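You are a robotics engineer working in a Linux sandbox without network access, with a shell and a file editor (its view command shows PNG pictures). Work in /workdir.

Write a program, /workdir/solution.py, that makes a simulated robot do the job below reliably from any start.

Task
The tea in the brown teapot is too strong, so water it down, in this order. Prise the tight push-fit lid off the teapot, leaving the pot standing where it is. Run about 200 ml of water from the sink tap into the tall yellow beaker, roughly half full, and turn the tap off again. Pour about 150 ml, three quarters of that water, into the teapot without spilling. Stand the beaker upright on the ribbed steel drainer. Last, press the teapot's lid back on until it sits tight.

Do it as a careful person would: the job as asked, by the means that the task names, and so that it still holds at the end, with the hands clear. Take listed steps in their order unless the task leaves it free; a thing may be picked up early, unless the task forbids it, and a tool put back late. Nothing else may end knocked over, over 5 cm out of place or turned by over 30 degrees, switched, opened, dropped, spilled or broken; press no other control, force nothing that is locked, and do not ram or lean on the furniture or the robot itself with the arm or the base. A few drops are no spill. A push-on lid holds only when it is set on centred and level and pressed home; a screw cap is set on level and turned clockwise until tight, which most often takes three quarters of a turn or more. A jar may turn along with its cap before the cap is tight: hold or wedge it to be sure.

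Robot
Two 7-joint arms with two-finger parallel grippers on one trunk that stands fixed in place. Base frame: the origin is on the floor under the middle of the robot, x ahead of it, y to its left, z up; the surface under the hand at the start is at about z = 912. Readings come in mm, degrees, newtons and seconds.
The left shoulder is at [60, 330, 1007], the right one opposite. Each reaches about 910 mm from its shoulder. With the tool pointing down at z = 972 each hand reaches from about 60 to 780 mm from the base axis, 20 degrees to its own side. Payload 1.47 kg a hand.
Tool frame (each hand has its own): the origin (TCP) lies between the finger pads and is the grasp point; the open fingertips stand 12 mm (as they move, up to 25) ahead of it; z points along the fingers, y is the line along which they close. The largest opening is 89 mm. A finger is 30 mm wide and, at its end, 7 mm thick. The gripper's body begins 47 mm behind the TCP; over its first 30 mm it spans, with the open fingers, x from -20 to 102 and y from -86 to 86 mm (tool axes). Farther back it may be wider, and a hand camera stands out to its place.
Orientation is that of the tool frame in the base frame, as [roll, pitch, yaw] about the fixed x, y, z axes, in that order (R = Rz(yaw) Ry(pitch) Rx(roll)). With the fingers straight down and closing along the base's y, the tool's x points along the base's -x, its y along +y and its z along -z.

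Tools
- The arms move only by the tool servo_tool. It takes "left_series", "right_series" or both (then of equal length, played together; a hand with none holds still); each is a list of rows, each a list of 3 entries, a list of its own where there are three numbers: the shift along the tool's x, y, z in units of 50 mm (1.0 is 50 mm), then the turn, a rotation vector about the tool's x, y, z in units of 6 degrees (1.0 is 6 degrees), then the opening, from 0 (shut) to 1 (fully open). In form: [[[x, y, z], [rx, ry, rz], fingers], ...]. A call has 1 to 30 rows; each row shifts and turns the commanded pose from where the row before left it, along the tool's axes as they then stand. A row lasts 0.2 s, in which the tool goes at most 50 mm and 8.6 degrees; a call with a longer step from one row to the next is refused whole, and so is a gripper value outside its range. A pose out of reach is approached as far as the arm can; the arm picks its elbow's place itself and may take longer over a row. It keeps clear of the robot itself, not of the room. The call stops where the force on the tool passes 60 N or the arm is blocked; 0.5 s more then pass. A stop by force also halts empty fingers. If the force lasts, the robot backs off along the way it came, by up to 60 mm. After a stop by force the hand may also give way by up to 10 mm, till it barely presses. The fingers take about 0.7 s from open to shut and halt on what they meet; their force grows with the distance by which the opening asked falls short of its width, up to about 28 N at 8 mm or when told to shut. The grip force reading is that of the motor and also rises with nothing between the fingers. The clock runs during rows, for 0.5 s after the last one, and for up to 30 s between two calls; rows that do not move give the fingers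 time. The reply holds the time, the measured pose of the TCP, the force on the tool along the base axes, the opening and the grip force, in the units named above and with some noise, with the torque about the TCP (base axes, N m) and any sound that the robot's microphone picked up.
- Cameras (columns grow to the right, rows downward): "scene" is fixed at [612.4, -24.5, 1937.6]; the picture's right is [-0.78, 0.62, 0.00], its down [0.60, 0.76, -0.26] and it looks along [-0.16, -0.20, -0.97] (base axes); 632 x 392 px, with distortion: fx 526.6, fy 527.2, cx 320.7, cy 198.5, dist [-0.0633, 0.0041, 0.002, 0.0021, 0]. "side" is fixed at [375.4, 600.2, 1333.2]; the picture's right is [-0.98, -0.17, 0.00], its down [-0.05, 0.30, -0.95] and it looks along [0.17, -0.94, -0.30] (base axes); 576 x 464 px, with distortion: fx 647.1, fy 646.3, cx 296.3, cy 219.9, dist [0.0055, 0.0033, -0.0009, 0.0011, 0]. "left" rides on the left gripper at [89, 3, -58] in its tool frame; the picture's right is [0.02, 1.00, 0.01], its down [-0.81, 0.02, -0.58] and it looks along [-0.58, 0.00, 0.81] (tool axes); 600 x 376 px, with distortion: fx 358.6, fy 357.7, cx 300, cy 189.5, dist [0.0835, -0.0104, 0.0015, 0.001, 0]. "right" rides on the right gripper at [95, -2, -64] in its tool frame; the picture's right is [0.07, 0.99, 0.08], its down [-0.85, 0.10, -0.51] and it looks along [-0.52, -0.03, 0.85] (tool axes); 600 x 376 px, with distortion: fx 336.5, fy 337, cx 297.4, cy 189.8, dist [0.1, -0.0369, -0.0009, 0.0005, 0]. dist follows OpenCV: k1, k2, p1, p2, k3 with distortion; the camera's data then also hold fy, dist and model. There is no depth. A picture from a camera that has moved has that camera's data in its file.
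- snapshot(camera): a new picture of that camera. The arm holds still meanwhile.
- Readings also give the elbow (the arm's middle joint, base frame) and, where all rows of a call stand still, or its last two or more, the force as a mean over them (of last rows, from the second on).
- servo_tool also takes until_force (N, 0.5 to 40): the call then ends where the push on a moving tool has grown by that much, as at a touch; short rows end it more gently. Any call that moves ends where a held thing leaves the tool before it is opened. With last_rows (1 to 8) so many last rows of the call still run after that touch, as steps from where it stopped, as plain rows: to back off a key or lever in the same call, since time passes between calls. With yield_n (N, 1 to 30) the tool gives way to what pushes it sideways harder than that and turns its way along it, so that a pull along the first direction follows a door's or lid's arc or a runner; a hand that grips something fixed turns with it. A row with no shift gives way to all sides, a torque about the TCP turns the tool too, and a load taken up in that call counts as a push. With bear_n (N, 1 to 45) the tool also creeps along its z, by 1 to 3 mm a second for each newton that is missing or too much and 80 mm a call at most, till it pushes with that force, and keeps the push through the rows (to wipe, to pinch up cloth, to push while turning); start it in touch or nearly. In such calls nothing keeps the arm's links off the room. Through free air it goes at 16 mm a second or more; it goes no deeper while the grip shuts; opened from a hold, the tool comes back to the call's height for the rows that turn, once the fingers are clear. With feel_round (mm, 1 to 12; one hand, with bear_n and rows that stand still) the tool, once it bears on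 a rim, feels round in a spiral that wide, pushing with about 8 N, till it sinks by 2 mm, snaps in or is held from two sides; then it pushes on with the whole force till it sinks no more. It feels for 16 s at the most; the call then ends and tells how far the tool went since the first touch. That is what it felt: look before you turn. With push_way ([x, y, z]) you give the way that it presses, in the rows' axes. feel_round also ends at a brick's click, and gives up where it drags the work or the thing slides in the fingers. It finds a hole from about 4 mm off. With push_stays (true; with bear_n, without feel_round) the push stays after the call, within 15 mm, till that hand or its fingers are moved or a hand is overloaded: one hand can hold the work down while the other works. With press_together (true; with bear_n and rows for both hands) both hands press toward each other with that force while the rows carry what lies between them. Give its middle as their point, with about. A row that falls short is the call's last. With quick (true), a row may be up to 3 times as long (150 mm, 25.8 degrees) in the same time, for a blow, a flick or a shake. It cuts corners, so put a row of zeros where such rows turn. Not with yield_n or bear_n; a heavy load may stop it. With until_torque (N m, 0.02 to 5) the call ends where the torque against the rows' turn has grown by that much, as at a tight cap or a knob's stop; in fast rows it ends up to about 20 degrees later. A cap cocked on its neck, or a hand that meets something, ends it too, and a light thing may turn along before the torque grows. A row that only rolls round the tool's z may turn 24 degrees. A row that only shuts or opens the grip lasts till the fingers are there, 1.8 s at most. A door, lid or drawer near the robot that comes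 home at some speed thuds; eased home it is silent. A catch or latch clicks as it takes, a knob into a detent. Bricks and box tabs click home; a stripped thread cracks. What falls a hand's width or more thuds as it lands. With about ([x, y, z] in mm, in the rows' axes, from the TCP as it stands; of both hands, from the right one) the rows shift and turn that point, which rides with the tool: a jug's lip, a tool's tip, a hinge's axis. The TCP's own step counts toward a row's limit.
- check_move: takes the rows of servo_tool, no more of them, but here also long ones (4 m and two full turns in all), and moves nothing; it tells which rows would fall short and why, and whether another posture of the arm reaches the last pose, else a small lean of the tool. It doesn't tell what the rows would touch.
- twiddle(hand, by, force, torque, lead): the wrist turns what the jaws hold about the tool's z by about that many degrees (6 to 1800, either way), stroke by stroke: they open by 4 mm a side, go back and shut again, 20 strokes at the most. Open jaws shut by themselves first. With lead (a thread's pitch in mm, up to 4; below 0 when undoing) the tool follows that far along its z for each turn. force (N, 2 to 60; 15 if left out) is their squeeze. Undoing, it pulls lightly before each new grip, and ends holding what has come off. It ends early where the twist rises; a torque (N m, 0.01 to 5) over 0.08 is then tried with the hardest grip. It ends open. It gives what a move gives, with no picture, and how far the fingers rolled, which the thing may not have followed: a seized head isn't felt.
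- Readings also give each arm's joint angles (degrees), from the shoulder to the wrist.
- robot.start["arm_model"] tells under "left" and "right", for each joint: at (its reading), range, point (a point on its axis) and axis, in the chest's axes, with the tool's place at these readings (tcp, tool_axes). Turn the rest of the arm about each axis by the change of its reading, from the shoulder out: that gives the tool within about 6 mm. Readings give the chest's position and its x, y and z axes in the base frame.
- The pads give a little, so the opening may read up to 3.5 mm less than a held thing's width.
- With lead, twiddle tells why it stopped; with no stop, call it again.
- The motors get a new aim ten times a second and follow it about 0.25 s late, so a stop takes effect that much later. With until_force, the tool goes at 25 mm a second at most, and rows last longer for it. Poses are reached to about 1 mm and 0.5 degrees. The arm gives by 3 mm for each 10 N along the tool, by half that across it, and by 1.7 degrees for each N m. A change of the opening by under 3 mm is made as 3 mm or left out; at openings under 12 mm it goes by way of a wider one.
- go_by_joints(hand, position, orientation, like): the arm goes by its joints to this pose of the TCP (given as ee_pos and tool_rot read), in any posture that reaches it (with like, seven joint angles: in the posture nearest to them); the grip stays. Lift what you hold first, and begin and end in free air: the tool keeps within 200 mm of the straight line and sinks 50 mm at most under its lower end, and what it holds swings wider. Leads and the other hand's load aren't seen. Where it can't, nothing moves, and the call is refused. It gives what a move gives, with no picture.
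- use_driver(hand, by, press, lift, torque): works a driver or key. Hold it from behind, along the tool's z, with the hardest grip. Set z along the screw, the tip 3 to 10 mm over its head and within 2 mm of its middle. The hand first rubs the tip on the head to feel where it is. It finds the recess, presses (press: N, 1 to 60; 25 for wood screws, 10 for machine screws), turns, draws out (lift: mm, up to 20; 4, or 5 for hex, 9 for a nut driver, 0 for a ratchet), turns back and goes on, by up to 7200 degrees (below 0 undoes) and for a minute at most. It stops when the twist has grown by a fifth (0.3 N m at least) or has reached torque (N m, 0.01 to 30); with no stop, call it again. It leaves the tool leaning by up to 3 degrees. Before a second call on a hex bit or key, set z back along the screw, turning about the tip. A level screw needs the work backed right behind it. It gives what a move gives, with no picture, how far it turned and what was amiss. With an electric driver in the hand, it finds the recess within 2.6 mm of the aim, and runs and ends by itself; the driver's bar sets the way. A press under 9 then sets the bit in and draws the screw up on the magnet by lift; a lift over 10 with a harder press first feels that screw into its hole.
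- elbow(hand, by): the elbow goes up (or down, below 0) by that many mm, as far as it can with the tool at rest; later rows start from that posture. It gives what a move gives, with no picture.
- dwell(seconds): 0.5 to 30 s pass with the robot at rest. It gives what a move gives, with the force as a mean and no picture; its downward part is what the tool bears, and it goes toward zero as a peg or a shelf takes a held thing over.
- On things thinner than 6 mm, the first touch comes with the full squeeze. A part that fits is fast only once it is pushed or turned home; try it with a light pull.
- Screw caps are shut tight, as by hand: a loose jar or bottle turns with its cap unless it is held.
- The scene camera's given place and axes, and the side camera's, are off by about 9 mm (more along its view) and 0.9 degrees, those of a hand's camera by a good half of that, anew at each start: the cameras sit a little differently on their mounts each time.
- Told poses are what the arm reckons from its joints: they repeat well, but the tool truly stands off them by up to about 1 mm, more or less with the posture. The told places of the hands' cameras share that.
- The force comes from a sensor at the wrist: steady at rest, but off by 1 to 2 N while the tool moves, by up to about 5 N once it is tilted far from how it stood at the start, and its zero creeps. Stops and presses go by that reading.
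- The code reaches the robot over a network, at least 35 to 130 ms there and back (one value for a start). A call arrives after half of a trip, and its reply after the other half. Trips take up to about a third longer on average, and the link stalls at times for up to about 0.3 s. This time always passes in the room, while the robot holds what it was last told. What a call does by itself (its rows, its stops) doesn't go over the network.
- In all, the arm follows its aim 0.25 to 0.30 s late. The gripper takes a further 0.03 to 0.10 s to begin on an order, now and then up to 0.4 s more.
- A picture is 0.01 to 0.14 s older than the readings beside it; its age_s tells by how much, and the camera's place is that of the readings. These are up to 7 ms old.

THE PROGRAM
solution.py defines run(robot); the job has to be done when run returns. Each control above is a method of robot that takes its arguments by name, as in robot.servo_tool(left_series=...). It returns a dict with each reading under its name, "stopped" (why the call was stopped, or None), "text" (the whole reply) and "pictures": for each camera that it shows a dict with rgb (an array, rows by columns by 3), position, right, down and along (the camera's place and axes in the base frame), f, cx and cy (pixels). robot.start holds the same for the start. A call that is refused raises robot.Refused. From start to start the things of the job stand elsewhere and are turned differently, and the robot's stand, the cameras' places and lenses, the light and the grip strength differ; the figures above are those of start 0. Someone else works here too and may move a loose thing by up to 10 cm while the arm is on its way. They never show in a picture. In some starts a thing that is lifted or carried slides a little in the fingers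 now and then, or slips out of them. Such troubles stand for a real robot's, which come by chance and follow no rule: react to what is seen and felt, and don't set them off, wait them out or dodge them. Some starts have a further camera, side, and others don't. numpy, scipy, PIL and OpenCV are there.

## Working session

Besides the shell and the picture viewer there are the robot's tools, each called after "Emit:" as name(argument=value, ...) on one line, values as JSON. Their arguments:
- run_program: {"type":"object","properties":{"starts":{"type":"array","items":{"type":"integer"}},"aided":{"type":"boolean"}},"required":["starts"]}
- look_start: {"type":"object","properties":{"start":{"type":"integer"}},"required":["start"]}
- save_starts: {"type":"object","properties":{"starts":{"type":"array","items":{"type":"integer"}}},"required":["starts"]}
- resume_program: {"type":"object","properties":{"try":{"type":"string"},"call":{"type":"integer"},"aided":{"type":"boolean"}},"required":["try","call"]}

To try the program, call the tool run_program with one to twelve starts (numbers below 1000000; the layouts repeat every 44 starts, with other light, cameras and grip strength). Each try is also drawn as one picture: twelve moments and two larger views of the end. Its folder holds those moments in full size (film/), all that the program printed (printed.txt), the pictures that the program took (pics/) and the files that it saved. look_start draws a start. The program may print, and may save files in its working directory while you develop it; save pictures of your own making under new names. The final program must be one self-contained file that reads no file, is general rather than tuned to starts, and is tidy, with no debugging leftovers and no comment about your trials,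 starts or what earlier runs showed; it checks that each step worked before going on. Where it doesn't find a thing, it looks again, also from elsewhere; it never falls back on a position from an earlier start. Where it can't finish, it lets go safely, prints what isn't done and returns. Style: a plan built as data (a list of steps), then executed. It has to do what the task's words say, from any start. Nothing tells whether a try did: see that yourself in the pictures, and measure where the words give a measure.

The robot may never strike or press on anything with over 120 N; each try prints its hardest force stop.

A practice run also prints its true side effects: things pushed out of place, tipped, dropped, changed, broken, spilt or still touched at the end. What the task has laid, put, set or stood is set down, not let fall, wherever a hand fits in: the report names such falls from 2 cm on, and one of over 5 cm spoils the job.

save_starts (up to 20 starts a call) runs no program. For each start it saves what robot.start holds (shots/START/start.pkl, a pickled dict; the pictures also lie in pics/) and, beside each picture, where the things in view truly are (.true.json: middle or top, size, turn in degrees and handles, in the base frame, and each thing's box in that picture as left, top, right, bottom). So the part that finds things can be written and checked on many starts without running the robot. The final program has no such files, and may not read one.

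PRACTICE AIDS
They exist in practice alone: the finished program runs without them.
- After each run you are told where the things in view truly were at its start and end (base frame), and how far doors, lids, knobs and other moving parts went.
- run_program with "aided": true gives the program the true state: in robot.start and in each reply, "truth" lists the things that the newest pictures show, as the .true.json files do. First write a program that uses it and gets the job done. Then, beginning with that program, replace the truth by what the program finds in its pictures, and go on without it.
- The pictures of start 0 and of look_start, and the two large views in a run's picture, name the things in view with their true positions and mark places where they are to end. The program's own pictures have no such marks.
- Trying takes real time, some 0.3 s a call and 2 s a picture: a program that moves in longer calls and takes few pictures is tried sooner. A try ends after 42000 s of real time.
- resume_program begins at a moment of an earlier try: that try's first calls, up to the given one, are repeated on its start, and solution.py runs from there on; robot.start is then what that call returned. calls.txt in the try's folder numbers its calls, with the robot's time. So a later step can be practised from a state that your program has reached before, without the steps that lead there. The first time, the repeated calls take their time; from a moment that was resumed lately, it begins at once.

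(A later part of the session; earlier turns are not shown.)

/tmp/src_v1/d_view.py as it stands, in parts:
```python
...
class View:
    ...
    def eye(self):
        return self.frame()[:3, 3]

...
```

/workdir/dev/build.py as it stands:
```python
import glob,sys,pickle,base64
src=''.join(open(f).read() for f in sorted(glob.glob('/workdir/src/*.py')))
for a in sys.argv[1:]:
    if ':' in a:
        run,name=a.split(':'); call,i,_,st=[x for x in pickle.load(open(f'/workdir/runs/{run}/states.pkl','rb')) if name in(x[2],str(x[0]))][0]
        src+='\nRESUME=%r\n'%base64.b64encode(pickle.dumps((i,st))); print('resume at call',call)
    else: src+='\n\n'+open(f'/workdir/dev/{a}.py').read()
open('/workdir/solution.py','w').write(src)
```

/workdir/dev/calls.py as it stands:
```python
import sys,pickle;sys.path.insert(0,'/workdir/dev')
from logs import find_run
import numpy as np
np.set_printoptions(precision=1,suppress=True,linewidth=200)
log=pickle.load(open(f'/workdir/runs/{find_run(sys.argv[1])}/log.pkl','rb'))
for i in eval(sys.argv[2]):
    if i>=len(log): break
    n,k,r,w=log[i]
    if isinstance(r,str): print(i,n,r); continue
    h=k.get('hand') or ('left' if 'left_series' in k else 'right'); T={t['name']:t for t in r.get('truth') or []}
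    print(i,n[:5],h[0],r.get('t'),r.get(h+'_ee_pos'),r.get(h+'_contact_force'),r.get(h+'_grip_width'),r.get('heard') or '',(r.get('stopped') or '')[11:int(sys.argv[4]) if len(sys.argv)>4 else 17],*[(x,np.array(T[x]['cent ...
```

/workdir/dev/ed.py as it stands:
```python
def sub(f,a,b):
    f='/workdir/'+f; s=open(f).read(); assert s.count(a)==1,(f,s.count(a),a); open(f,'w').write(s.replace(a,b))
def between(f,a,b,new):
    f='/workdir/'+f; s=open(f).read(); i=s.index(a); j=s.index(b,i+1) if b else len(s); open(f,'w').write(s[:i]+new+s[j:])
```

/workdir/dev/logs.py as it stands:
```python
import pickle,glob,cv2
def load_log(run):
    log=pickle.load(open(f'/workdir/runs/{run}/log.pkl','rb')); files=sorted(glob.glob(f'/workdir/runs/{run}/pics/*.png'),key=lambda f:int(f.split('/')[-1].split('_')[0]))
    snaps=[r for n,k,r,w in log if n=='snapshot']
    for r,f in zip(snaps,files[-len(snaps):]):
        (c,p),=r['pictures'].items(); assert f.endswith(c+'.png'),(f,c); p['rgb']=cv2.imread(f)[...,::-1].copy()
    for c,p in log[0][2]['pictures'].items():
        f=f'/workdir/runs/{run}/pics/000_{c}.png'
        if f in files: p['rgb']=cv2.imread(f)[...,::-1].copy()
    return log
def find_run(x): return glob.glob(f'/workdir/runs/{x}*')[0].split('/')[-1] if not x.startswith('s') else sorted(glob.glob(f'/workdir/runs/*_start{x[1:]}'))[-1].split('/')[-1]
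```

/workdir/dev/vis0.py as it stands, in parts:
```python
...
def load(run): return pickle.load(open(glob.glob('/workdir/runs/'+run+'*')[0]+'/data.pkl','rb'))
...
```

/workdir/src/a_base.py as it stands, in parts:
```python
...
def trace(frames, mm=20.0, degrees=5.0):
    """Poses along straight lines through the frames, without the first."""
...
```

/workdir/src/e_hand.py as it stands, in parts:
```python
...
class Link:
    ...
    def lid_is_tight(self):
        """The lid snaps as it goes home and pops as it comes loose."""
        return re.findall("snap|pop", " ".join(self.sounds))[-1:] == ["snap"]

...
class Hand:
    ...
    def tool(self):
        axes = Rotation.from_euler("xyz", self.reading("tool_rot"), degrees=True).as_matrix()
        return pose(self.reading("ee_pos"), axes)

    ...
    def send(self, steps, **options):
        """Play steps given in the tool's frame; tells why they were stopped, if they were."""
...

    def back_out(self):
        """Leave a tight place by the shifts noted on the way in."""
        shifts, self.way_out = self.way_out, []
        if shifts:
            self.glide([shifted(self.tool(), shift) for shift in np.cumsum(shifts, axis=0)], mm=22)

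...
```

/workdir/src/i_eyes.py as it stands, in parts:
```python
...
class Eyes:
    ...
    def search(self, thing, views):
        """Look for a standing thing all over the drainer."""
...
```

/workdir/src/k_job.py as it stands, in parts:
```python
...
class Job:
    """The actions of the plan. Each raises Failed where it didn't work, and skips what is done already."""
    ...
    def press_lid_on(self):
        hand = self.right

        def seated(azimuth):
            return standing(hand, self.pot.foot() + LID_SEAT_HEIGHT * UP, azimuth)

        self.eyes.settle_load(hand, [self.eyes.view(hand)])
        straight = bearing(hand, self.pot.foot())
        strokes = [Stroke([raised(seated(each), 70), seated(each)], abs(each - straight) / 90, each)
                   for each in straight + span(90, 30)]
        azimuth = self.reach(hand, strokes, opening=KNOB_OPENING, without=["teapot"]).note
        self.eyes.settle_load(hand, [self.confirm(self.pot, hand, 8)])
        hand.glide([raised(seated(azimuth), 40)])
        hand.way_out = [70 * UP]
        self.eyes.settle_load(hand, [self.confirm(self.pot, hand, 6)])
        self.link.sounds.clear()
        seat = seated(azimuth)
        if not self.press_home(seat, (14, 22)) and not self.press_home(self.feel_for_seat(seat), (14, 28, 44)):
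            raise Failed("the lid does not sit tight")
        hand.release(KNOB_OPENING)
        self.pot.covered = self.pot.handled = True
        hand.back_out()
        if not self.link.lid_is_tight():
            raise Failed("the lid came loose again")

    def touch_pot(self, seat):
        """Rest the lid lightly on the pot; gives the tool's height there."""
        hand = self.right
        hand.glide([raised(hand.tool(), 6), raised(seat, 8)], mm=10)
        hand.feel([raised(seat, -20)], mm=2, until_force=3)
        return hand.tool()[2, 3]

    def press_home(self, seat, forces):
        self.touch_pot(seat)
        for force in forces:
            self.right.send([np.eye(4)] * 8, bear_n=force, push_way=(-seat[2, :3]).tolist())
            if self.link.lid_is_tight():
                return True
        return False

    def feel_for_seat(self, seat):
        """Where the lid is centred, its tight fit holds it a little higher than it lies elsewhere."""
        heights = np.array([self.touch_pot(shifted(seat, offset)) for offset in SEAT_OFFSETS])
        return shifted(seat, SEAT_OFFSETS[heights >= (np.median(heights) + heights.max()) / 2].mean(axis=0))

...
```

```bash
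cd /workdir && grep -v "  # .*touch_pot" runs/026_start17/trace.txt | cut -c1-200
```

```text
== 4 press_lid_on 234.1 water 55
  .load 5 lid 1 True [-11.5  -2.1  41.1] 167.9 lean 0.7 (array([-0.2,  1.6, -0.4]), 0)
  .reach 6 right [11.]
  .sight 7 teapot right True [ 674.1 -213.2  902.7] stand 2 (array([-0.5,  2.6,  1.7]), 0)
  .load 7 lid 1 False [-11.5  -2.1  41.1] 167.9 lean 0.4 (array([-0.8,  1.3,  0.5]), 0)
  .sight 9 teapot right True [ 674.  -213.2  902.8] stand 2 (array([-0.6,  2.5,  1.8]), 0)
  .load 9 lid 1 False [-11.5  -2.1  41.1] 167.9 lean 0.4 (array([-0.3,  1.4, -0.3]), 1)
touch 243.5 [ 673.1 -211.  1061.9] [ 2.1  1.  25.9] [ 0.  -0.4  0.6] None [ 674. -218.  962.] [-3.5  4.  -1. ]
press False 248.0 [ 674.3 -210.7 1061.2] [ 2.3  0.3 25.2] [-2.6 -0.8 21.3] [-2.57, -0.99, 19.8] [ 675. -218.  962.] [-3.5  5.  -1. ]
touch 250.3 [ 672.7 -211.4 1061.2] [ 2.7  0.6 25.2] [-0.1 -0.3  0.7] [-2.57, -0.99, 19.8] [ 674. -218.  962.] [-4.5  4.  -1. ]
touch 254.4 [ 675.7 -211.3 1061.4] [ 2.7  0.7 25.4] [0.  0.1 0.3] [-2.57, -0.99, 19.8] [ 674. -218.  962.] [-1.5  4.  -1. ]
touch 257.9 [ 674.6 -208.3 1061. ] [ 1.6  0.7 25. ] [-0.4 -0.3  0.9] [-2.57, -0.99, 19.8] [ 674. -218.  962.] [-1.5  7.  -1. ]
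touch 261.4 [ 671.4 -207.8 1060.9] [ 2.4  1.2 24.9] [0.  0.1 0.2] [-2.57, -0.99, 19.8] [ 674. -218.  962.] [-5.5  7.  -1. ]
touch 264.9 [ 669.3 -211.3 1060.9] [ 2.3  0.7 24.9] [-0.4 -0.2  0.5] [-2.57, -0.99, 19.8] [ 674. -218.  962.] [-7.5  4.  -1. ]
touch 268.4 [ 671.2 -214.3 1060.8] [ 2.2  0.7 24.8] [-0.1 -0.1  0.8] [-2.57, -0.99, 19.8] [ 674. -218.  962.] [-5.5  1.  -1. ]
touch 271.6 [ 674.8 -214.5 1063.3] [ 1.8  0.5 25.3] [-0.1 -0.3  0.9] [-2.57, -0.99, 19.8] [ 674. -218.  962.] [-1.5  1.   1. ]
touch 275.1 [ 679.3 -210.5 1061. ] [ 2.3  0.5 25. ] [-0.2 -0.6  0.4] [-2.57, -0.99, 19.8] [ 674. -218.  962.] [ 2.5  5.  -1. ]
touch 278.6 [ 679.  -207.9 1060.8] [ 2.   1.1 24.8] [ 0.1 -0.2  0.4] [-2.57, -0.99, 19.8] [ 674. -218.  962.] [ 2.5  7.  -1. ]
touch 282.2 [ 676.2 -204.8 1061.1] [ 2.2  1.2 25.1] [-0.3  0.2 -0.1] [-2.57, -0.99, 19.8] [ 674. -218.  962.] [-0.5 10.  -1. ]
touch 285.7 [ 672.  -205.1 1061. ] [ 2.   0.9 25. ] [-0.4 -0.2  0.2] [-2.57, -0.99, 19.8] [ 674. -218.  962.] [-4.5 10.  -1. ]
touch 289.2 [ 669.1 -205.5 1061. ] [ 2.1  0.5 25. ] [0.  0.1 0.5] [-2.57, -0.99, 19.8] [ 674. -218.  962.] [-7.5 10.  -1. ]
touch 292.7 [ 666.4 -210.2 1061. ] [ 2.4  0.8 25. ] [ 0.  -0.1  0.4] [-2.57, -0.99, 19.8] [ 674. -218.  962.] [-10.5   5.   -1. ]
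touch 296.1 [ 666.  -213.1 1061. ] [ 2.   0.9 25. ] [-0.2 -0.1  0.7] [-2.57, -0.99, 19.8] [ 674. -218.  962.] [-10.5   2.   -1. ]
touch 299.8 [ 668.8 -216.4 1060.9] [ 1.8  0.6 24.9] [0.2 0.  0.1] [-2.57, -0.99, 19.8] [ 674. -218.  962.] [-7.5 -1.  -1. ]
touch 303.3 [ 672.2 -218.5 1060.8] [ 2.2  0.5 24.8] [ 0.  -0.1  0.9] [-2.57, -0.99, 19.8] [ 674. -218.  962.] [-4.5 -3.  -1. ]
touch 306.7 [ 675.7 -217.3 1063.1] [ 2.7  0.7 25.1] [0.  0.1 1.2] [-2.57, -0.99, 19.8] [ 674. -218.  962.] [-1.5 -2.   1. ]
touch 310.0 [ 678.8 -215.1 1063.3] [ 2.8  0.9 25.3] [-0.5 -0.2  1. ] [-2.57, -0.99, 19.8] [ 676. -217.  962.] [-0.5 -1.   1. ]
touch 313.6 [ 676.2 -215.5 1060.8] [ 2.2  0.5 24.8] [0.3 0.  0. ] [-2.57, -0.99, 19.8] [ 676. -217.  962.] [-2.5 -1.  -1. ]
  # 53 ['press_home'] servo_tool right  snap [-3.8, -0.9, 27.1]
press True 318.2 [ 677.2 -215.  1060.7] [ 2.2  1.  24.7] [-3.8 -0.9 27.1] [-3.25, -0.7, 24.72] [ 677. -217.  962.] [-2.5 -1.  -1. ]
press the lid back on: the right hand did not get there: it fell short
== 55 pick_lid_up 322.3 water 55
  .sight 58 teapot right True [ 677.9 -212.9  902.8] stand 5 (array([0.3, 1.9, 1.8]), 0)
  .reach 60 right [11. 24.]
  .sight 61 teapot right True [ 677.7 -213.   902.8] stand 5 (array([0.1, 1.8, 1.8]), 0)
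  .sight 63 teapot right True [ 677.6 -212.9  902.8] stand 5 (array([-0. ,  1.8,  1.8]), 0)
  # 65 ['grasp_knob'] servo_tool right  pop [-0.4, 0.0, 0.2]
== 67 press_lid_on 338.7 water 55
  .load 68 lid 1 False [-18.4   0.   37.9] 156.2 lean 0.2 (array([-0.2,  0.1,  2.1]), 0)
  .reach 69 right [11.]
  .sight 70 teapot right True [ 675.  -211.3  902.8] stand 6 (array([-2.6,  1.5,  1.8]), 0)
  .load 70 lid 1 False [-18.4   0.   37.9] 156.2 lean 0.4 (array([0.4, 0.6, 2. ]), 0)
  .sight 72 teapot right True [ 675.7 -211.3  902.8] stand 6 (array([-1.9,  1.5,  1.8]), 0)
  .load 72 lid 1 False [-18.4   0.   37.9] 156.2 lean 0.2 (array([-0.2,  0.4,  2.2]), 0)
touch 346.8 [ 673.4 -207.8 1063.4] [ 1.4  0.2 27.4] [-0.4 -0.5  1.1] [-0.31, -0.11, 0.23] [ 677. -215.  962.] [-5.5  5.  -1. ]
press False 351.3 [ 675.3 -207.2 1063.1] [ 1.3  0.8 27.1] [-2.9 -0.2 22. ] [-2.8, -0.31, 19.87] [ 679. -215.  962.] [-5.5  5.  -1. ]
touch 353.7 [ 673.3 -208.2 1062.9] [ 2.3 -0.2 26.9] [-0.1 -0.3  0.6] [-2.8, -0.31, 19.87] [ 676. -215.  962.] [-5.5  5.  -1. ]
touch 356.9 [ 676.5 -208.1 1062.5] [ 1.5 -0.1 26.5] [-0.1  0.4  0.8] [-2.8, -0.31, 19.87] [ 676. -215.  962.] [-1.5  5.  -1. ]
touch 360.2 [ 674.9 -205.  1062.6] [ 1.9  0.  26.6] [-0.5  0.   0.9] [-2.8, -0.31, 19.87] [ 676. -215.  962.] [-3.5  8.  -1. ]
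touch 363.5 [ 671.9 -205.2 1062.5] [ 1.9  0.8 26.5] [-0.2 -0.1  0.5] [-2.8, -0.31, 19.87] [ 676. -215.  962.] [-6.5  7.  -1. ]
touch 366.8 [ 669.9 -207.6 1062.8] [ 1.9  0.4 26.8] [-0.1  0.   0.7] [-2.8, -0.31, 19.87] [ 676. -215.  962.] [-8.5  5.  -1. ]
touch 370.1 [ 671.3 -211.8 1062.6] [ 2.3  0.2 26.6] [-0.9 -0.1  1. ] [-2.8, -0.31, 19.87] [ 676. -215.  962.] [-7.5  1.  -1. ]
touch 373.4 [ 674.8 -211.1 1062.5] [ 1.8 -0.1 26.5] [-0.1  0.1  0.8] [-2.8, -0.31, 19.87] [ 676. -215.  962.] [-3.5  2.  -1. ]
touch 376.8 [ 680.3 -207.7 1062.6] [ 1.3  0.3 26.6] [-0.2 -0.3  0.9] [-2.8, -0.31, 19.87] [ 676. -215.  962.] [ 2.5  5.  -1. ]
touch 380.1 [ 679.1 -204.2 1062.7] [ 2.1 -0.2 26.7] [-0.6  0.2  1. ] [-2.8, -0.31, 19.87] [ 676. -215.  962.] [ 0.5  9.  -1. ]
touch 383.4 [ 676.5 -201.6 1062.6] [ 1.5  0.4 26.6] [-0.1  0.1  0.4] [-2.8, -0.31, 19.87] [ 676. -215.  962.] [-1.5 11.  -1. ]
touch 386.7 [ 671.9 -200.9 1062.5] [ 1.9  0.1 26.5] [0.  0.2 0.8] [-2.8, -0.31, 19.87] [ 676. -215.  962.] [-6.5 12.  -1. ]
touch 390.0 [ 669.4 -203.5 1062.6] [ 1.4  0.5 26.6] [-0.3 -0.5  0.8] [-2.8, -0.31, 19.87] [ 676. -215.  962.] [-8.5  9.  -1. ]
touch 393.4 [ 667.  -206.2 1062.7] [ 2.   0.8 26.7] [-0.1 -0.3  0.4] [-2.8, -0.31, 19.87] [ 676. -215.  962.] [-11.5   6.   -1. ]
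touch 396.7 [ 666.4 -209.5 1062.8] [ 1.4  0.5 26.8] [-0.5 -0.1  0.7] [-2.8, -0.31, 19.87] [ 676. -215.  962.] [-11.5   3.   -1. ]
touch 399.9 [ 668.9 -212.2 1062.8] [ 1.9  0.8 26.8] [-0.8  0.   0.9] [-2.8, -0.31, 19.87] [ 676. -215.  962.] [-9.5  0.  -1. ]
touch 403.2 [ 672.3 -215.2 1062.5] [ 2.3  0.8 26.5] [-0.2 -0.1  0.3] [-2.8, -0.31, 19.87] [ 677. -215.  962.] [-7.5 -3.  -1. ]
touch 406.5 [ 676.  -214.1 1062.5] [ 2.  -0.1 26.5] [ 0.3 -0.2  0.7] [-2.8, -0.31, 19.87] [ 677. -215.  962.] [-3.5 -1.  -1. ]
touch 409.5 [ 679.1 -211.7 1064.7] [ 1.1  0.3 26.7] [-0.5 -0.2  1. ] [-2.8, -0.31, 19.87] [ 677. -214.  962.] [0.5 0.  1. ]
touch 412.6 [ 679.2 -211.8 1065.1] [ 2.2  0.2 27.1] [-0.2 -0.5  1.3] [-2.8, -0.31, 19.87] [ 677. -214.  962.] [-0.5  0.   1. ]
  # 115 ['press_home'] servo_tool right  snap [-1.3, -0.7, 13.8]
press True 414.8 [ 679.7 -211.8 1063.6] [ 1.7  0.2 26.6] [-1.3 -0.7 13.8] [-1.19, -0.67, 10.41] [ 678. -214.  962.] [-0.5  0.   0. ]
press the lid back on: the right hand did not get there: it fell short
== 117 pick_lid_up 418.4 water 55
  .sight 120 teapot right True [ 678.4 -209.7  902.8] stand 7 (array([-0.2,  2.1,  1.8]), 0)
  .reach 122 right [11. 24.]
  .sight 123 teapot right True [ 678.1 -209.9  902.8] stand 7 (array([-0.5,  1.9,  1.8]), 0)
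  .sight 125 teapot right True [ 678.  -210.   902.8] stand 7 (array([-0.6,  1.8,  1.8]), 0)
  # 127 ['grasp_knob'] servo_tool right  pop [-0.5, -0.3, 0.3]
== 129 press_lid_on 434.2 water 55
  .load 130 lid 1 False [-19.6  -0.   37.5] 155.8 lean 0.4 (array([ 0.4, -0.1,  1.8]), 0)
  .reach 131 right [11.]
  .sight 132 teapot right True [ 676.  -209.2  902.8] stand 8 (array([-1.6,  1.6,  1.8]), 0)
  .load 132 lid 1 False [-19.6  -0.   37.5] 155.8 lean 0.2 (array([-0. ,  0.4,  2. ]), 1)
  .sight 134 teapot right True [ 676.  -209.3  902.8] stand 8 (array([-1.6,  1.5,  1.8]), 0)
  .load 134 lid 1 False [-19.6  -0.   37.5] 155.8 lean 0.4 (array([-0.1, -0.1,  1.4]), 1)
touch 441.5 [ 674.9 -205.7 1062.9] [ 2.9  0.3 26.9] [0.4 0.1 0.6] [-0.41, -0.33, 0.23] [ 677. -213.  962.] [-5.5  5.  -1. ]
press False 446.1 [ 676.4 -205.  1062.7] [ 2.4  1.  26.7] [-1.7 -0.9 22.1] [-1.75, -0.74, 19.98] [ 679. -212.  962.] [-5.5  4.  -1. ]
touch 448.6 [ 674.2 -205.9 1062.7] [ 3.2  0.1 26.7] [0.2 0.  0.3] [-1.75, -0.74, 19.98] [ 676. -213.  962.] [-5.5  5.  -1. ]
touch 452.0 [ 678.2 -205.7 1062.9] [ 2.2  0.3 26.9] [-0.2  0.2  0.3] [-1.75, -0.74, 19.98] [ 676. -213.  962.] [-0.5  5.  -1. ]
touch 455.9 [ 676.5 -202.8 1062.8] [ 2.5  0.2 26.8] [ 0.  -0.1  0.2] [-1.75, -0.74, 19.98] [ 676. -213.  962.] [-2.5  8.  -1. ]
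touch 459.3 [ 673.  -203.2 1062.4] [ 3.   0.8 26.4] [0.2 0.3 0.4] [-1.75, -0.74, 19.98] [ 676. -213.  962.] [-6.5  7.  -1. ]
touch 462.6 [ 670.9 -205.7 1062.7] [ 1.9  0.3 26.7] [-0.3  0.1  0.6] [-1.75, -0.74, 19.98] [ 676. -213.  962.] [-7.5  5.  -1. ]
touch 465.9 [ 672.7 -208.9 1062.8] [ 2.7  0.1 26.8] [0.1 0.4 0.3] [-1.75, -0.74, 19.98] [ 676. -213.  962.] [-6.5  2.  -1. ]
touch 469.2 [ 676.5 -208.9 1062.5] [ 2.5  0.1 26.5] [-0.2  0.   0.1] [-1.75, -0.74, 19.98] [ 676. -213.  962.] [-2.5  2.  -1. ]
touch 472.6 [ 680.9 -205.6 1062.4] [ 2.9  0.4 26.4] [ 0.4 -0.2  0.3] [-1.75, -0.74, 19.98] [ 676. -213.  962.] [ 1.5  5.  -1. ]
touch 476.0 [ 680.8 -202.4 1062.7] [ 2.8  0.6 26.7] [0.  0.3 0.4] [-1.75, -0.74, 19.98] [ 676. -213.  962.] [ 1.5  8.  -1. ]
touch 479.2 [ 677.3 -199.6 1062.7] [ 2.3  0.4 26.7] [0.5 0.4 0.9] [-1.75, -0.74, 19.98] [ 676. -213.  962.] [-1.5 11.  -1. ]
touch 482.5 [ 672.9 -199.1 1062.6] [ 2.9 -0.1 26.6] [0.5 0.2 0.5] [-1.75, -0.74, 19.98] [ 676. -213.  962.] [-6.5 12.  -1. ]
touch 485.8 [ 670.2 -199.9 1062.6] [ 2.2  1.1 26.6] [0.1 0.2 0.5] [-1.75, -0.74, 19.98] [ 676. -213.  962.] [-8.5 10.  -1. ]
touch 489.1 [ 667.9 -204.4 1062.5] [ 2.9  0.6 26.5] [0.2 0.1 0.6] [-1.75, -0.74, 19.98] [ 676. -213.  962.] [-11.5   6.   -1. ]
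touch 492.4 [ 667.6 -207.6 1062.5] [ 2.6  0.4 26.5] [-0.1  0.   0.3] [-1.75, -0.74, 19.98] [ 676. -213.  962.] [-11.5   3.   -1. ]
touch 495.8 [ 670.3 -210.6 1062.3] [ 2.3  0.4 26.3] [-0.2  0.2  0.7] [-1.75, -0.74, 19.98] [ 676. -213.  962.] [-8.5  0.  -1. ]
touch 499.1 [ 673.7 -212.5 1062.5] [ 2.7  0.5 26.5] [0.5 0.1 0.5] [-1.75, -0.74, 19.98] [ 676. -213.  962.] [-5.5 -2.  -1. ]
touch 502.2 [ 677.7 -212.1 1066.1] [ 2.7  0.9 27.1] [-0.1  0.4  0.6] [-1.75, -0.74, 19.98] [ 676. -213.  962.] [-1.5 -2.   2. ]
touch 505.2 [ 679.8 -210.2 1064.7] [ 2.8  0.8 26.7] [-0.3  0.3  0.5] [-1.75, -0.74, 19.98] [ 677. -213.  962.] [-0.5  0.   1. ]
touch 508.2 [ 678.7 -210.1 1064.5] [ 2.7  0.9 26.5] [-0.5  0.1  0.6] [-1.75, -0.74, 19.98] [ 675. -213.  962.] [0.5 0.  1. ]
  # 177 ['press_home'] servo_tool right  snap [-1.5, -0.5, 13.8]
press True 510.5 [ 679.1 -209.9 1063.7] [ 2.1  0.1 26.7] [-1.5 -0.5 13.8] [-1.27, -0.42, 10.49] [ 676. -213.  962.] [0.5 1.  0. ]
press the lid back on: the right hand did not get there: it fell short
== 179 pick_lid_up 513.9 water 55
  .sight 182 teapot right True [ 676.7 -208.5  902.8] stand 9 (array([0.1, 2.3, 1.8]), 0)
  .reach 184 right [11. 24.]
  .sight 185 teapot right True [ 676.5 -208.7  902.8] stand 9 (array([-0.1,  2.1,  1.8]), 0)
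  .sight 187 teapot right True [ 676.3 -208.8  902.8] stand 9 (array([-0.3,  2. ,  1.8]), 0)
  # 190 ['grasp_knob'] servo_tool right  pop [0.0, 0.5, -0.4]
== 191 press_lid_on 529.6 water 55
  .load 192 lid 1 False [-18.6  -0.   37.8] 156.2 lean 0.3 (array([-0.2,  0. ,  0.8]), 0)
  .reach 193 right [11.]
  .sight 194 teapot right True [ 674.1 -208.4  902.8] stand 10 (array([-2.5,  1.4,  1.8]), 0)
  .load 194 lid 1 False [-18.6  -0.   37.8] 156.2 lean 0.5 (array([-0.5,  0.5,  1.9]), 1)
  .sight 196 teapot right True [ 675.  -207.9  902.8] stand 10 (array([-1.6,  1.9,  1.8]), 0)
  .load 196 lid 1 False [-18.6  -0.   37.8] 156.2 lean 0.2 (array([-0.2,  0.1,  1.2]), 1)
touch 536.9 [ 673.4 -204.5 1062.2] [ 1.4  0.5 26.2] [-0.3  0.   0.9] [-0.08, -0.21, 0.18] [ 676. -212.  962.] [-4.5  5.  -1. ]
press False 541.5 [ 674.6 -203.9 1062.2] [ 1.6  0.1 26.2] [-2.1 -0.1 22. ] [-2.32, -0.52, 19.84] [ 677. -211.  962.] [-4.5  5.  -1. ]
touch 544.0 [ 672.1 -205.  1062.2] [ 2.1  0.  26.2] [-0.5  0.1  0.4] [-2.32, -0.52, 19.84] [ 675. -212.  962.] [-5.5  5.  -1. ]
touch 547.5 [ 676.1 -204.8 1062. ] [ 2.1  0.2 26. ] [0.  0.4 0.2] [-2.32, -0.52, 19.84] [ 675. -212.  962.] [-1.5  5.  -1. ]
touch 551.5 [ 674.7 -201.5 1062. ] [ 1.7  0.5 26. ] [0.  0.3 0.3] [-2.32, -0.52, 19.84] [ 675. -212.  962.] [-2.5  8.  -1. ]
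touch 554.9 [ 670.7 -201.2 1062.3] [ 1.7  0.8 26.3] [-0.2 -0.1  0.9] [-2.32, -0.52, 19.84] [ 675. -212.  962.] [-6.5  8.  -1. ]
touch 558.0 [ 670.1 -204.1 1062.3] [ 1.1  0.9 26.3] [-0.6 -0.4  0.4] [-2.32, -0.52, 19.84] [ 675. -212.  962.] [-6.5  5.  -1. ]
touch 561.3 [ 671.  -207.7 1062.1] [ 2.   0.3 26.1] [-0.4 -0.2  0.9] [-2.32, -0.52, 19.84] [ 675. -212.  962.] [-6.5  2.  -1. ]
touch 564.8 [ 674.6 -207.3 1062. ] [ 1.6  0.7 26. ] [-0.2 -0.1  0.1] [-2.32, -0.52, 19.84] [ 675. -212.  962.] [-2.5  2.  -1. ]
touch 568.1 [ 679.5 -205.  1062.2] [ 1.5  0.  26.2] [-0.7  0.   0.6] [-2.32, -0.52, 19.84] [ 675. -212.  962.] [ 2.5  5.  -1. ]
touch 571.4 [ 678.4 -200.9 1062.2] [ 1.4  1.1 26.2] [-0.6 -0.4  0.6] [-2.32, -0.52, 19.84] [ 675. -212.  962.] [ 1.5  8.  -1. ]
touch 574.7 [ 676.1 -197.9 1062.2] [ 2.1  0.1 26.2] [-0.6 -0.2  0.4] [-2.32, -0.52, 19.84] [ 675. -212.  962.] [-1.5 12.  -1. ]
touch 578.1 [ 671.9 -198.1 1061.7] [ 1.9 -0.1 25.7] [-0.3  0.2  0.7] [-2.32, -0.52, 19.84] [ 675. -212.  962.] [-5.5 12.  -1. ]
touch 581.5 [ 668.4 -199.3 1062.2] [ 1.4  0.7 26.2] [-0.7  0.   0.4] [-2.32, -0.52, 19.84] [ 675. -212.  962.] [-8.5 10.  -1. ]
touch 584.8 [ 666.3 -202.7 1061.8] [ 2.3  0.3 25.8] [-0.2 -0.4  0.4] [-2.32, -0.52, 19.84] [ 675. -212.  962.] [-11.5   7.   -1. ]
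touch 588.1 [ 666.2 -206.8 1062.2] [ 1.2  0.2 26.2] [-0.5 -0.3  0.2] [-2.32, -0.52, 19.84] [ 675. -212.  962.] [-10.5   3.   -1. ]
touch 591.4 [ 668.7 -209.2 1061.9] [ 1.7  0.8 25.9] [-0.9  0.   0.4] [-2.32, -0.52, 19.84] [ 675. -212.  962.] [-8.5  0.  -1. ]
touch 594.8 [ 672.2 -211.7 1062. ] [ 2.2  0.3 26. ] [-0.2 -0.3 -0.1] [-2.32, -0.52, 19.84] [ 675. -212.  962.] [-5.5 -2.  -1. ]
touch 597.7 [ 674.9 -210.4 1063.4] [ 1.9  0.6 26.4] [-1.3 -0.5  1.5] [-2.32, -0.52, 19.84] [ 675. -212.  962.] [-2.5 -1.   0. ]
touch 601.0 [ 678.7 -208.4 1064.3] [ 1.7  0.6 26.3] [-0.6 -0.5  0.2] [-2.32, -0.52, 19.84] [ 677. -211.  962.] [-0.5  0.   1. ]
touch 603.9 [ 676.7 -209.3 1064.3] [ 1.7  0.7 26.3] [-0.5  0.   0.3] [-2.32, -0.52, 19.84] [ 677. -211.  962.] [-2.5 -1.   1. ]
  # 239 ['press_home'] servo_tool right  snap [-1.8, -0.9, 13.5]
press True 606.2 [ 677.6 -208.8 1063.2] [ 1.6  0.2 26.2] [-1.8 -0.9 13.5] [-1.66, -0.75, 10.75] [ 676. -211.  962.] [-0.5  0.   0. ]
press the lid back on: the right hand did not get there: it fell short
== 241 pick_lid_up 609.6 water 55
  .sight 244 teapot right True [ 676.2 -207.2  902.8] stand 11 (array([-0.4,  1.5,  1.8]), 0)
  .reach 246 right [11. 24.]
  .sight 247 teapot right True [ 676.1 -207.3  902.8] stand 11 (array([-0.5,  1.5,  1.8]), 0)
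  .sight 249 teapot right True [ 675.9 -207.4  902.8] stand 11 (array([-0.7,  1.4,  1.8]), 0)
  # 251 ['grasp_knob'] servo_tool right  pop [-0.6, 0.0, 0.0]
== 253 press_lid_on 625.1 water 55
  .load 254 lid 1 False [-18.6   0.   38.3] 156.0 lean 0.3 (array([-0.1, -0.3,  2.2]), 0)
  .reach 255 right [11.]
  .sight 256 teapot right True [ 673.  -206.3  902.8] stand 12 (array([-2.6,  1.5,  1.8]), 0)
  .load 256 lid 1 False [-18.6   0.   38.3] 156.0 lean 0.3 (array([0.9, 0.6, 4.9]), 0)
  .sight 258 teapot right True [ 674.  -206.   902.8] stand 12 (array([-1.6,  1.7,  1.8]), 0)
  .load 258 lid 1 False [-18.6   0.   38.3] 156.0 lean 0.2 (array([-0.3, -0.3,  1.7]), 0)
touch 633.0 [ 671.4 -201.9 1063.1] [ 1.4  0.1 27.1] [-0.4  0.   0. ] [-0.52, -0.07, -0.07] [ 675. -210.  962.] [-5.5  6.  -1. ]
press False 637.6 [ 672.9 -201.9 1063.1] [ 0.9  0.1 27.1] [-1.4  0.2 21.6] [-2.2, -0.35, 19.94] [ 677. -209.  962.] [-5.5  5.  -1. ]
touch 639.9 [ 670.3 -202.9 1062.8] [ 1.3  0.1 26.8] [-0.7 -0.4  0.2] [-2.2, -0.35, 19.94] [ 674. -210.  962.] [-5.5  5.  -1. ]
touch 643.1 [ 675.6 -202.8 1062.6] [ 1.6  0.2 26.6] [-0.2  0.   0.1] [-2.2, -0.35, 19.94] [ 674. -210.  962.] [-0.5  5.  -1. ]
touch 646.5 [ 672.8 -199.6 1062.7] [ 1.8  0.4 26.7] [-0.4  0.2  0.3] [-2.2, -0.35, 19.94] [ 674. -210.  962.] [-3.5  8.  -1. ]
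touch 649.7 [ 670.2 -200.  1062.7] [ 1.2  0.  26.7] [-0.4  0.2  0.4] [-2.2, -0.35, 19.94] [ 674. -210.  962.] [-5.5  8.  -1. ]
touch 653.1 [ 667.9 -202.5 1062.8] [ 1.9  0.5 26.8] [-0.4  0.2  0.4] [-2.2, -0.35, 19.94] [ 674. -210.  962.] [-8.5  5.  -1. ]
touch 656.2 [ 669.6 -206.5 1062.7] [ 1.6  0.5 26.7] [-0.1  0.   0.3] [-2.2, -0.35, 19.94] [ 674. -210.  962.] [-6.5  1.  -1. ]
touch 659.6 [ 672.7 -206.3 1062.8] [ 1.7  0.7 26.8] [-0.6 -0.2  0.5] [-2.2, -0.35, 19.94] [ 674. -210.  962.] [-3.5  1.  -1. ]
touch 662.9 [ 677.9 -202.5 1062.8] [ 0.9  0.5 26.8] [-0.1  0.   0.2] [-2.2, -0.35, 19.94] [ 674. -210.  962.] [ 2.5  5.  -1. ]
touch 666.3 [ 677.8 -199.2 1062.9] [ 1.8 -0.2 26.9] [-0.4 -0.1  0.4] [-2.2, -0.35, 19.94] [ 674. -210.  962.] [ 1.5  9.  -1. ]
touch 669.6 [ 674.4 -196.7 1062.7] [ 1.4  0.3 26.7] [-0.4 -0.4  0. ] [-2.2, -0.35, 19.94] [ 674. -210.  962.] [-1.5 11.  -1. ]
touch 672.9 [ 670.1 -196.  1062.9] [ 1.1  0.  26.9] [ 0.  -0.3  0.4] [-2.2, -0.35, 19.94] [ 674. -210.  962.] [-5.5 12.  -1. ]
touch 676.2 [ 667.3 -197.2 1062.8] [ 1.3  0.8 26.8] [-0.3 -0.3  0.1] [-2.2, -0.35, 19.94] [ 674. -210.  962.] [-8.5 10.  -1. ]
touch 679.5 [ 664.5 -201.2 1062.5] [ 1.5 -0.2 26.5] [-0.3  0.1  0.2] [-2.2, -0.35, 19.94] [ 674. -210.  962.] [-11.5   7.   -1. ]
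touch 682.8 [ 665.2 -204.6 1062.7] [ 1.2  0.4 26.7] [-0.2  0.3 -0.1] [-2.2, -0.35, 19.94] [ 674. -210.  962.] [-10.5   3.   -1. ]
touch 686.1 [ 667.  -207.7 1062.5] [ 1.   0.3 26.5] [-0.3 -0.2  0.1] [-2.2, -0.35, 19.94] [ 674. -210.  962.] [-8.5  0.  -1. ]
touch 689.4 [ 670.5 -209.6 1062.6] [ 1.5  0.4 26.6] [-0.4  0.1 -0.2] [-2.2, -0.35, 19.94] [ 674. -210.  962.] [-5.5 -2.  -1. ]
touch 692.9 [ 674.3 -209.3 1062.6] [ 1.3  0.7 26.6] [-0.1 -0.2 -0.2] [-2.2, -0.35, 19.94] [ 674. -210.  962.] [-1.5 -2.  -1. ]
touch 696.0 [ 677.  -206.  1064.9] [ 2.   0.  26.9] [-0.4  0.   0.3] [-2.2, -0.35, 19.94] [ 675. -209.  962.] [-0.5  1.   1. ]
touch 699.1 [ 677.3 -207.  1065. ] [ 1.3  0.  27. ] [0.  0.2 0.2] [-2.2, -0.35, 19.94] [ 675. -210.  962.] [0.5 1.  1. ]
  # 301 ['press_home'] servo_tool right  snap [-1.8, -0.5, 14.1]
press True 701.4 [ 678.3 -206.6 1063.8] [ 1.3  0.4 26.8] [-1.8 -0.5 14.1] [-1.56, -0.37, 10.79] [ 676. -209.  962.] [0.5 0.  0. ]
press the lid back on: the right hand did not get there: it fell short
Not done: press the lid back on
```

```bash
cd /workdir && python dev/calls.py 026 "[51,52,53,54,55,114,115,116,117]" "teapot lid" 100; python - <<'EOF'
import pickle
log=pickle.load(open('/workdir/runs/026_start17/log.pkl','rb'))
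print([l for l in log[115][2]['text'].split('\n') if not l.startswith(('left_','right_','chest','tru'))][:6])
print(log[116][1],log[117][1])
EOF
```

```text
51 servo r 313.6 [676.2, -215.5, 1060.8] [0.3, 0.0, 0.0] 24.8  row 9 (right hand): the force on the tool changed by as much as was asked; the commanded  ('teapot lid', [674, -216, 1036], 0)
52 servo r 315.9 [676.8, -215.1, 1060.7] [-0.1, -0.9, 13.5] 24.8   ('teapot lid', [675, -216, 1036], 0)
53 servo r 318.2 [677.2, -215.0, 1060.7] [-3.8, -0.9, 27.1] 24.8 snap  ('teapot lid', [675, -216, 1036], 0)
54 servo r 320.8 [677.9, -215.0, 1061.1] [0.2, 0.2, 0.0] 47.5   ('teapot lid', [678, -215, 1037], 0)
55 servo r 322.3 [677.7, -215.4, 1104.6] [-0.2, -0.4, -0.1] 47.5   ('teapot lid', [678, -215, 1037], 0)
114 servo r 412.6 [679.2, -211.8, 1065.1] [-0.2, -0.5, 1.3] 24.8  row 7 (right hand): the force on the tool changed by as much as was asked; the commanded  ('teapot lid', [677, -212, 1038], 0)
115 servo r 414.8 [679.7, -211.8, 1063.6] [-1.3, -0.7, 13.8] 24.8 snap  ('teapot lid', [678, -212, 1037], 0)
116 servo r 416.8 [679.6, -211.8, 1063.7] [-0.3, -0.3, 0.5] 47.5   ('teapot lid', [678, -212, 1037], 0)
117 servo r 418.4 [679.9, -211.4, 1121.1] [0.0, 0.2, 0.2] 47.5   ('teapot lid', [678, -212, 1037], 0)
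['t: 414.8', "right joints allow a turn about the tool's z of: [180.0, -180.0]", 'heard: snap']
{'right_series': [[[0.0, 0.0, 0.0], [0.0, 0.0, 0.0], 0.5393258426966292], [[0.0, 0.0, 0.0], [0.0, 0.0, 0.0], 0.5393258426966292], [[0.0, 0.0, 0.0], [0.0, 0.0, 0.0], 0.5393258426966292]]} {'right_series': [[[0.14680822885615952, -0.0005545294241221655, -0.31772163356818284], [-9.357126164386301e-17, 2.7742492800236864e-16, -9.408893004904913e-17], 0.5393258426966292], [[0.1468082288561618, -0.0005545294241210286, -0.31772163356818284], [-9.357126164386301e-17, 2.7742492800236864e-16, -9.408893004904913e-17], 0.5393258426966292], [[0.1468082288561618, -0.0005545294241210286, -0.31772163356818284], [-9.357126164386301e-17, 2.7742492800236864e-16, -9.408893004904913e-17], 0.5393258426966292], [[0.1468082288561618, -0.0005545294241221655, -0.31772163356818284], [-9.357126164386301e-17, 2.7742492800236864e-16, -9.408893004904913e-17], 0.5393258426966292]]}
```

```bash
cd /workdir && PYTHONPATH=dev python - <<'EOF'
from ed import *
between('src/k_job.py','    def press_home','    def feel_for_seat','''    def press_home(self, seat, forces):
        """Press harder and harder till the lid snaps, then ease off; tells whether it did."""
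        self.touch_pot(seat)
        for force in forces:
            if not self.link.lid_is_tight():
                self.right.bear_down(force)
        self.right.bear_down(3)
        return self.link.lid_is_tight()

''')
sub('src/e_hand.py','''    def back_out(self):''','''    def bear_down(self, force):
        self.send([np.eye(4)] * 8, bear_n=force, push_way=(-self.tool()[2, :3]).tolist())

    def back_out(self):''')
EOF
cat > dev/x4.py <<'EOF'
_ph=Job.press_home
def ph(self,seat,forces):
    r=_ph(self,seat,(44,)); return r
Job.press_home=ph
EOF
python dev/build.py debug x4 023_start17:press_lid_on
```

```text
resume at call 137
```

Emit:
resume_program(try="023_start17", call=137, aided=true)

```text
start 17: the program ran to its end; ended at 256 s after 16 calls; force stops 0; side effects: none; picture: runs/027_start17/film.png
truly, at the start (base frame, mm): teapot middle [675.0, -220.0, 962.0], turned 75.0 degrees; yellow beaker middle [468.0, -91.0, 963.0], turned -41.0 degrees; sink drainer top [606.0, -279.0, 901.0], turned -96.0 degrees; sink tap spout middle [788.0, -51.0, 1154.0], turned to -52.0 degrees (shut 0.0, open 60.0); teapot lid middle [675.0, -218.0, 1037.0], turned 75.0 degrees; washing up liquid bottle cap middle [864.0, 116.0, 1144.0], turned -55.0 degrees
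truly, at the end (base frame, mm): teapot middle [677.0, -215.0, 962.0], turned 75.0 degrees; yellow beaker middle [476.0, -121.0, 963.0], turned -29.0 degrees; sink drainer top [606.0, -279.0, 901.0], turned -96.0 degrees; dinner plate middle [591.0, -469.0, 1042.0], turned -96.0 degrees; dinner plate middle [587.0, -509.0, 1032.0], turned -96.0 degrees; steel side plate middle [583.0, -548.0, 1021.0], turned -96.0 degrees; dinner plate middle [578.0, -594.0, 1041.0], turned -96.0 degrees; teapot lid middle [678.0, -213.0, 1037.0], turned 75.0 degrees
truly, parts that move: sink tap spout turns from 0 (shut) to 60 (open) degrees: -52 at the start, -52 to -52 on the way, -52 at the end; sink tap lever turns from 0 (shut) to 40 (open) degrees: -0 at the start, -0 to -0 on the way, -0 at the end
```

```bash
cd /workdir && tail -n +7 runs/027_start17/trace.txt | cut -c1-200 | head -20;  python dev/calls.py 027 "range(10,18)" "teapot,teapot lid" 30
```

```text
  .load 9 lid 1 False [-11.6  -2.   41.2] 167.7 lean 0.4 (array([-0.9,  1.8, -0.8]), 1)
  # 11 ['touch_pot'] servo_tool right stopped in row 7 (right hand): force l None [-0.1, -0.2, 0.6]
  # 12 ['press_home'] servo_tool right stopped in row 8 (right hand): the arm was blocked; the commanded pose is now the measured one snap [-1.2, 0.0, 2.1]
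== 15 clear_hands 252.9 water 55
Done.
10 servo r 242.8 [676.3, -214.0, 1071.8] [-0.2, -0.4, 0.0] 24.8   ('teapot', [674, -218, 962], 0) ('teapot lid', [674, -215, 1046], 1)
11 servo r 244.9 [676.4, -214.2, 1064.1] [-0.1, -0.2, 0.6] 24.8  row 7 (right hand): ('teapot', [674, -217, 962], 0) ('teapot lid', [674, -215, 1038], 0)
12 servo r 247.7 [679.3, -213.3, 1061.9] [-1.2, 0.0, 2.1] 24.8 snap row 8 (right hand): ('teapot', [677, -216, 962], 0) ('teapot lid', [678, -214, 1037], 0)
13 servo r 250.0 [679.4, -213.3, 1061.9] [-1.0, -0.1, 2.7] 24.8   ('teapot', [677, -216, 962], 0) ('teapot lid', [678, -214, 1037], 0)
14 servo r 251.4 [679.5, -213.0, 1061.0] [0.1, 0.0, 0.0] 47.5   ('teapot', [677, -215, 962], 0) ('teapot lid', [678, -213, 1037], 0)
15 servo r 252.9 [679.3, -213.4, 1130.6] [0.0, -0.4, -0.2] 47.5   ('teapot', [677, -215, 962], 0) ('teapot lid', [678, -213, 1037], 0)
16 servo r 255.7 [379.7, -340.2, 1301.7] [0.3, 0.1, 0.0] 47.5   ('teapot', [677, -215, 962], 0) ('teapot lid', [678, -213, 1037], 0)
```

```bash
cd /workdir && sed -i 's/(14, 28, 44)/(14, 25, 35, 44)/' src/k_job.py && python dev/build.py debug && cat > dev/summ.py <<'EOF'
import sys,glob,re
for d in sorted(glob.glob(f'/workdir/runs/{sys.argv[1]}_*'),key=lambda d:int(d.split('start')[1])):
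    try: L=open(d+'/trace.txt').read().split('\n')
    except OSError: print(d,'no trace'); continue
    w=[l.split()[-1] for l in L if re.match(r'== \d+ (check_level|stand_beaker)',l)]
    print(d.split('_')[-1],'water',w,'touches',sum('touch_pot' in l for l in L),'unseen',[l.split()[1]+l.split()[2][0] for l in L if l.startswith('  .sight') and 'False' in l and int(l.split()[1])>6],'noload',[l.split()[1]+l.split()[2][0] for l in L if l.startswith('  .load') and 'False' in l],'nogauge',sum(l.startswith('  .gauge') and 'None' in l for l in L))
    for l in L:
        if l and not l.startswith(('==','  .','Done')) and not (l.startswith('  # ') and (re.search(r"(set_down|touch_pot|shut_tap).*: force .? ?None",l) or re.search(r"grasp_knob.*right  pop |press_home.*right  snap ",l))): print('     ',l[:170])
EOF
```

```text
(no output)
```

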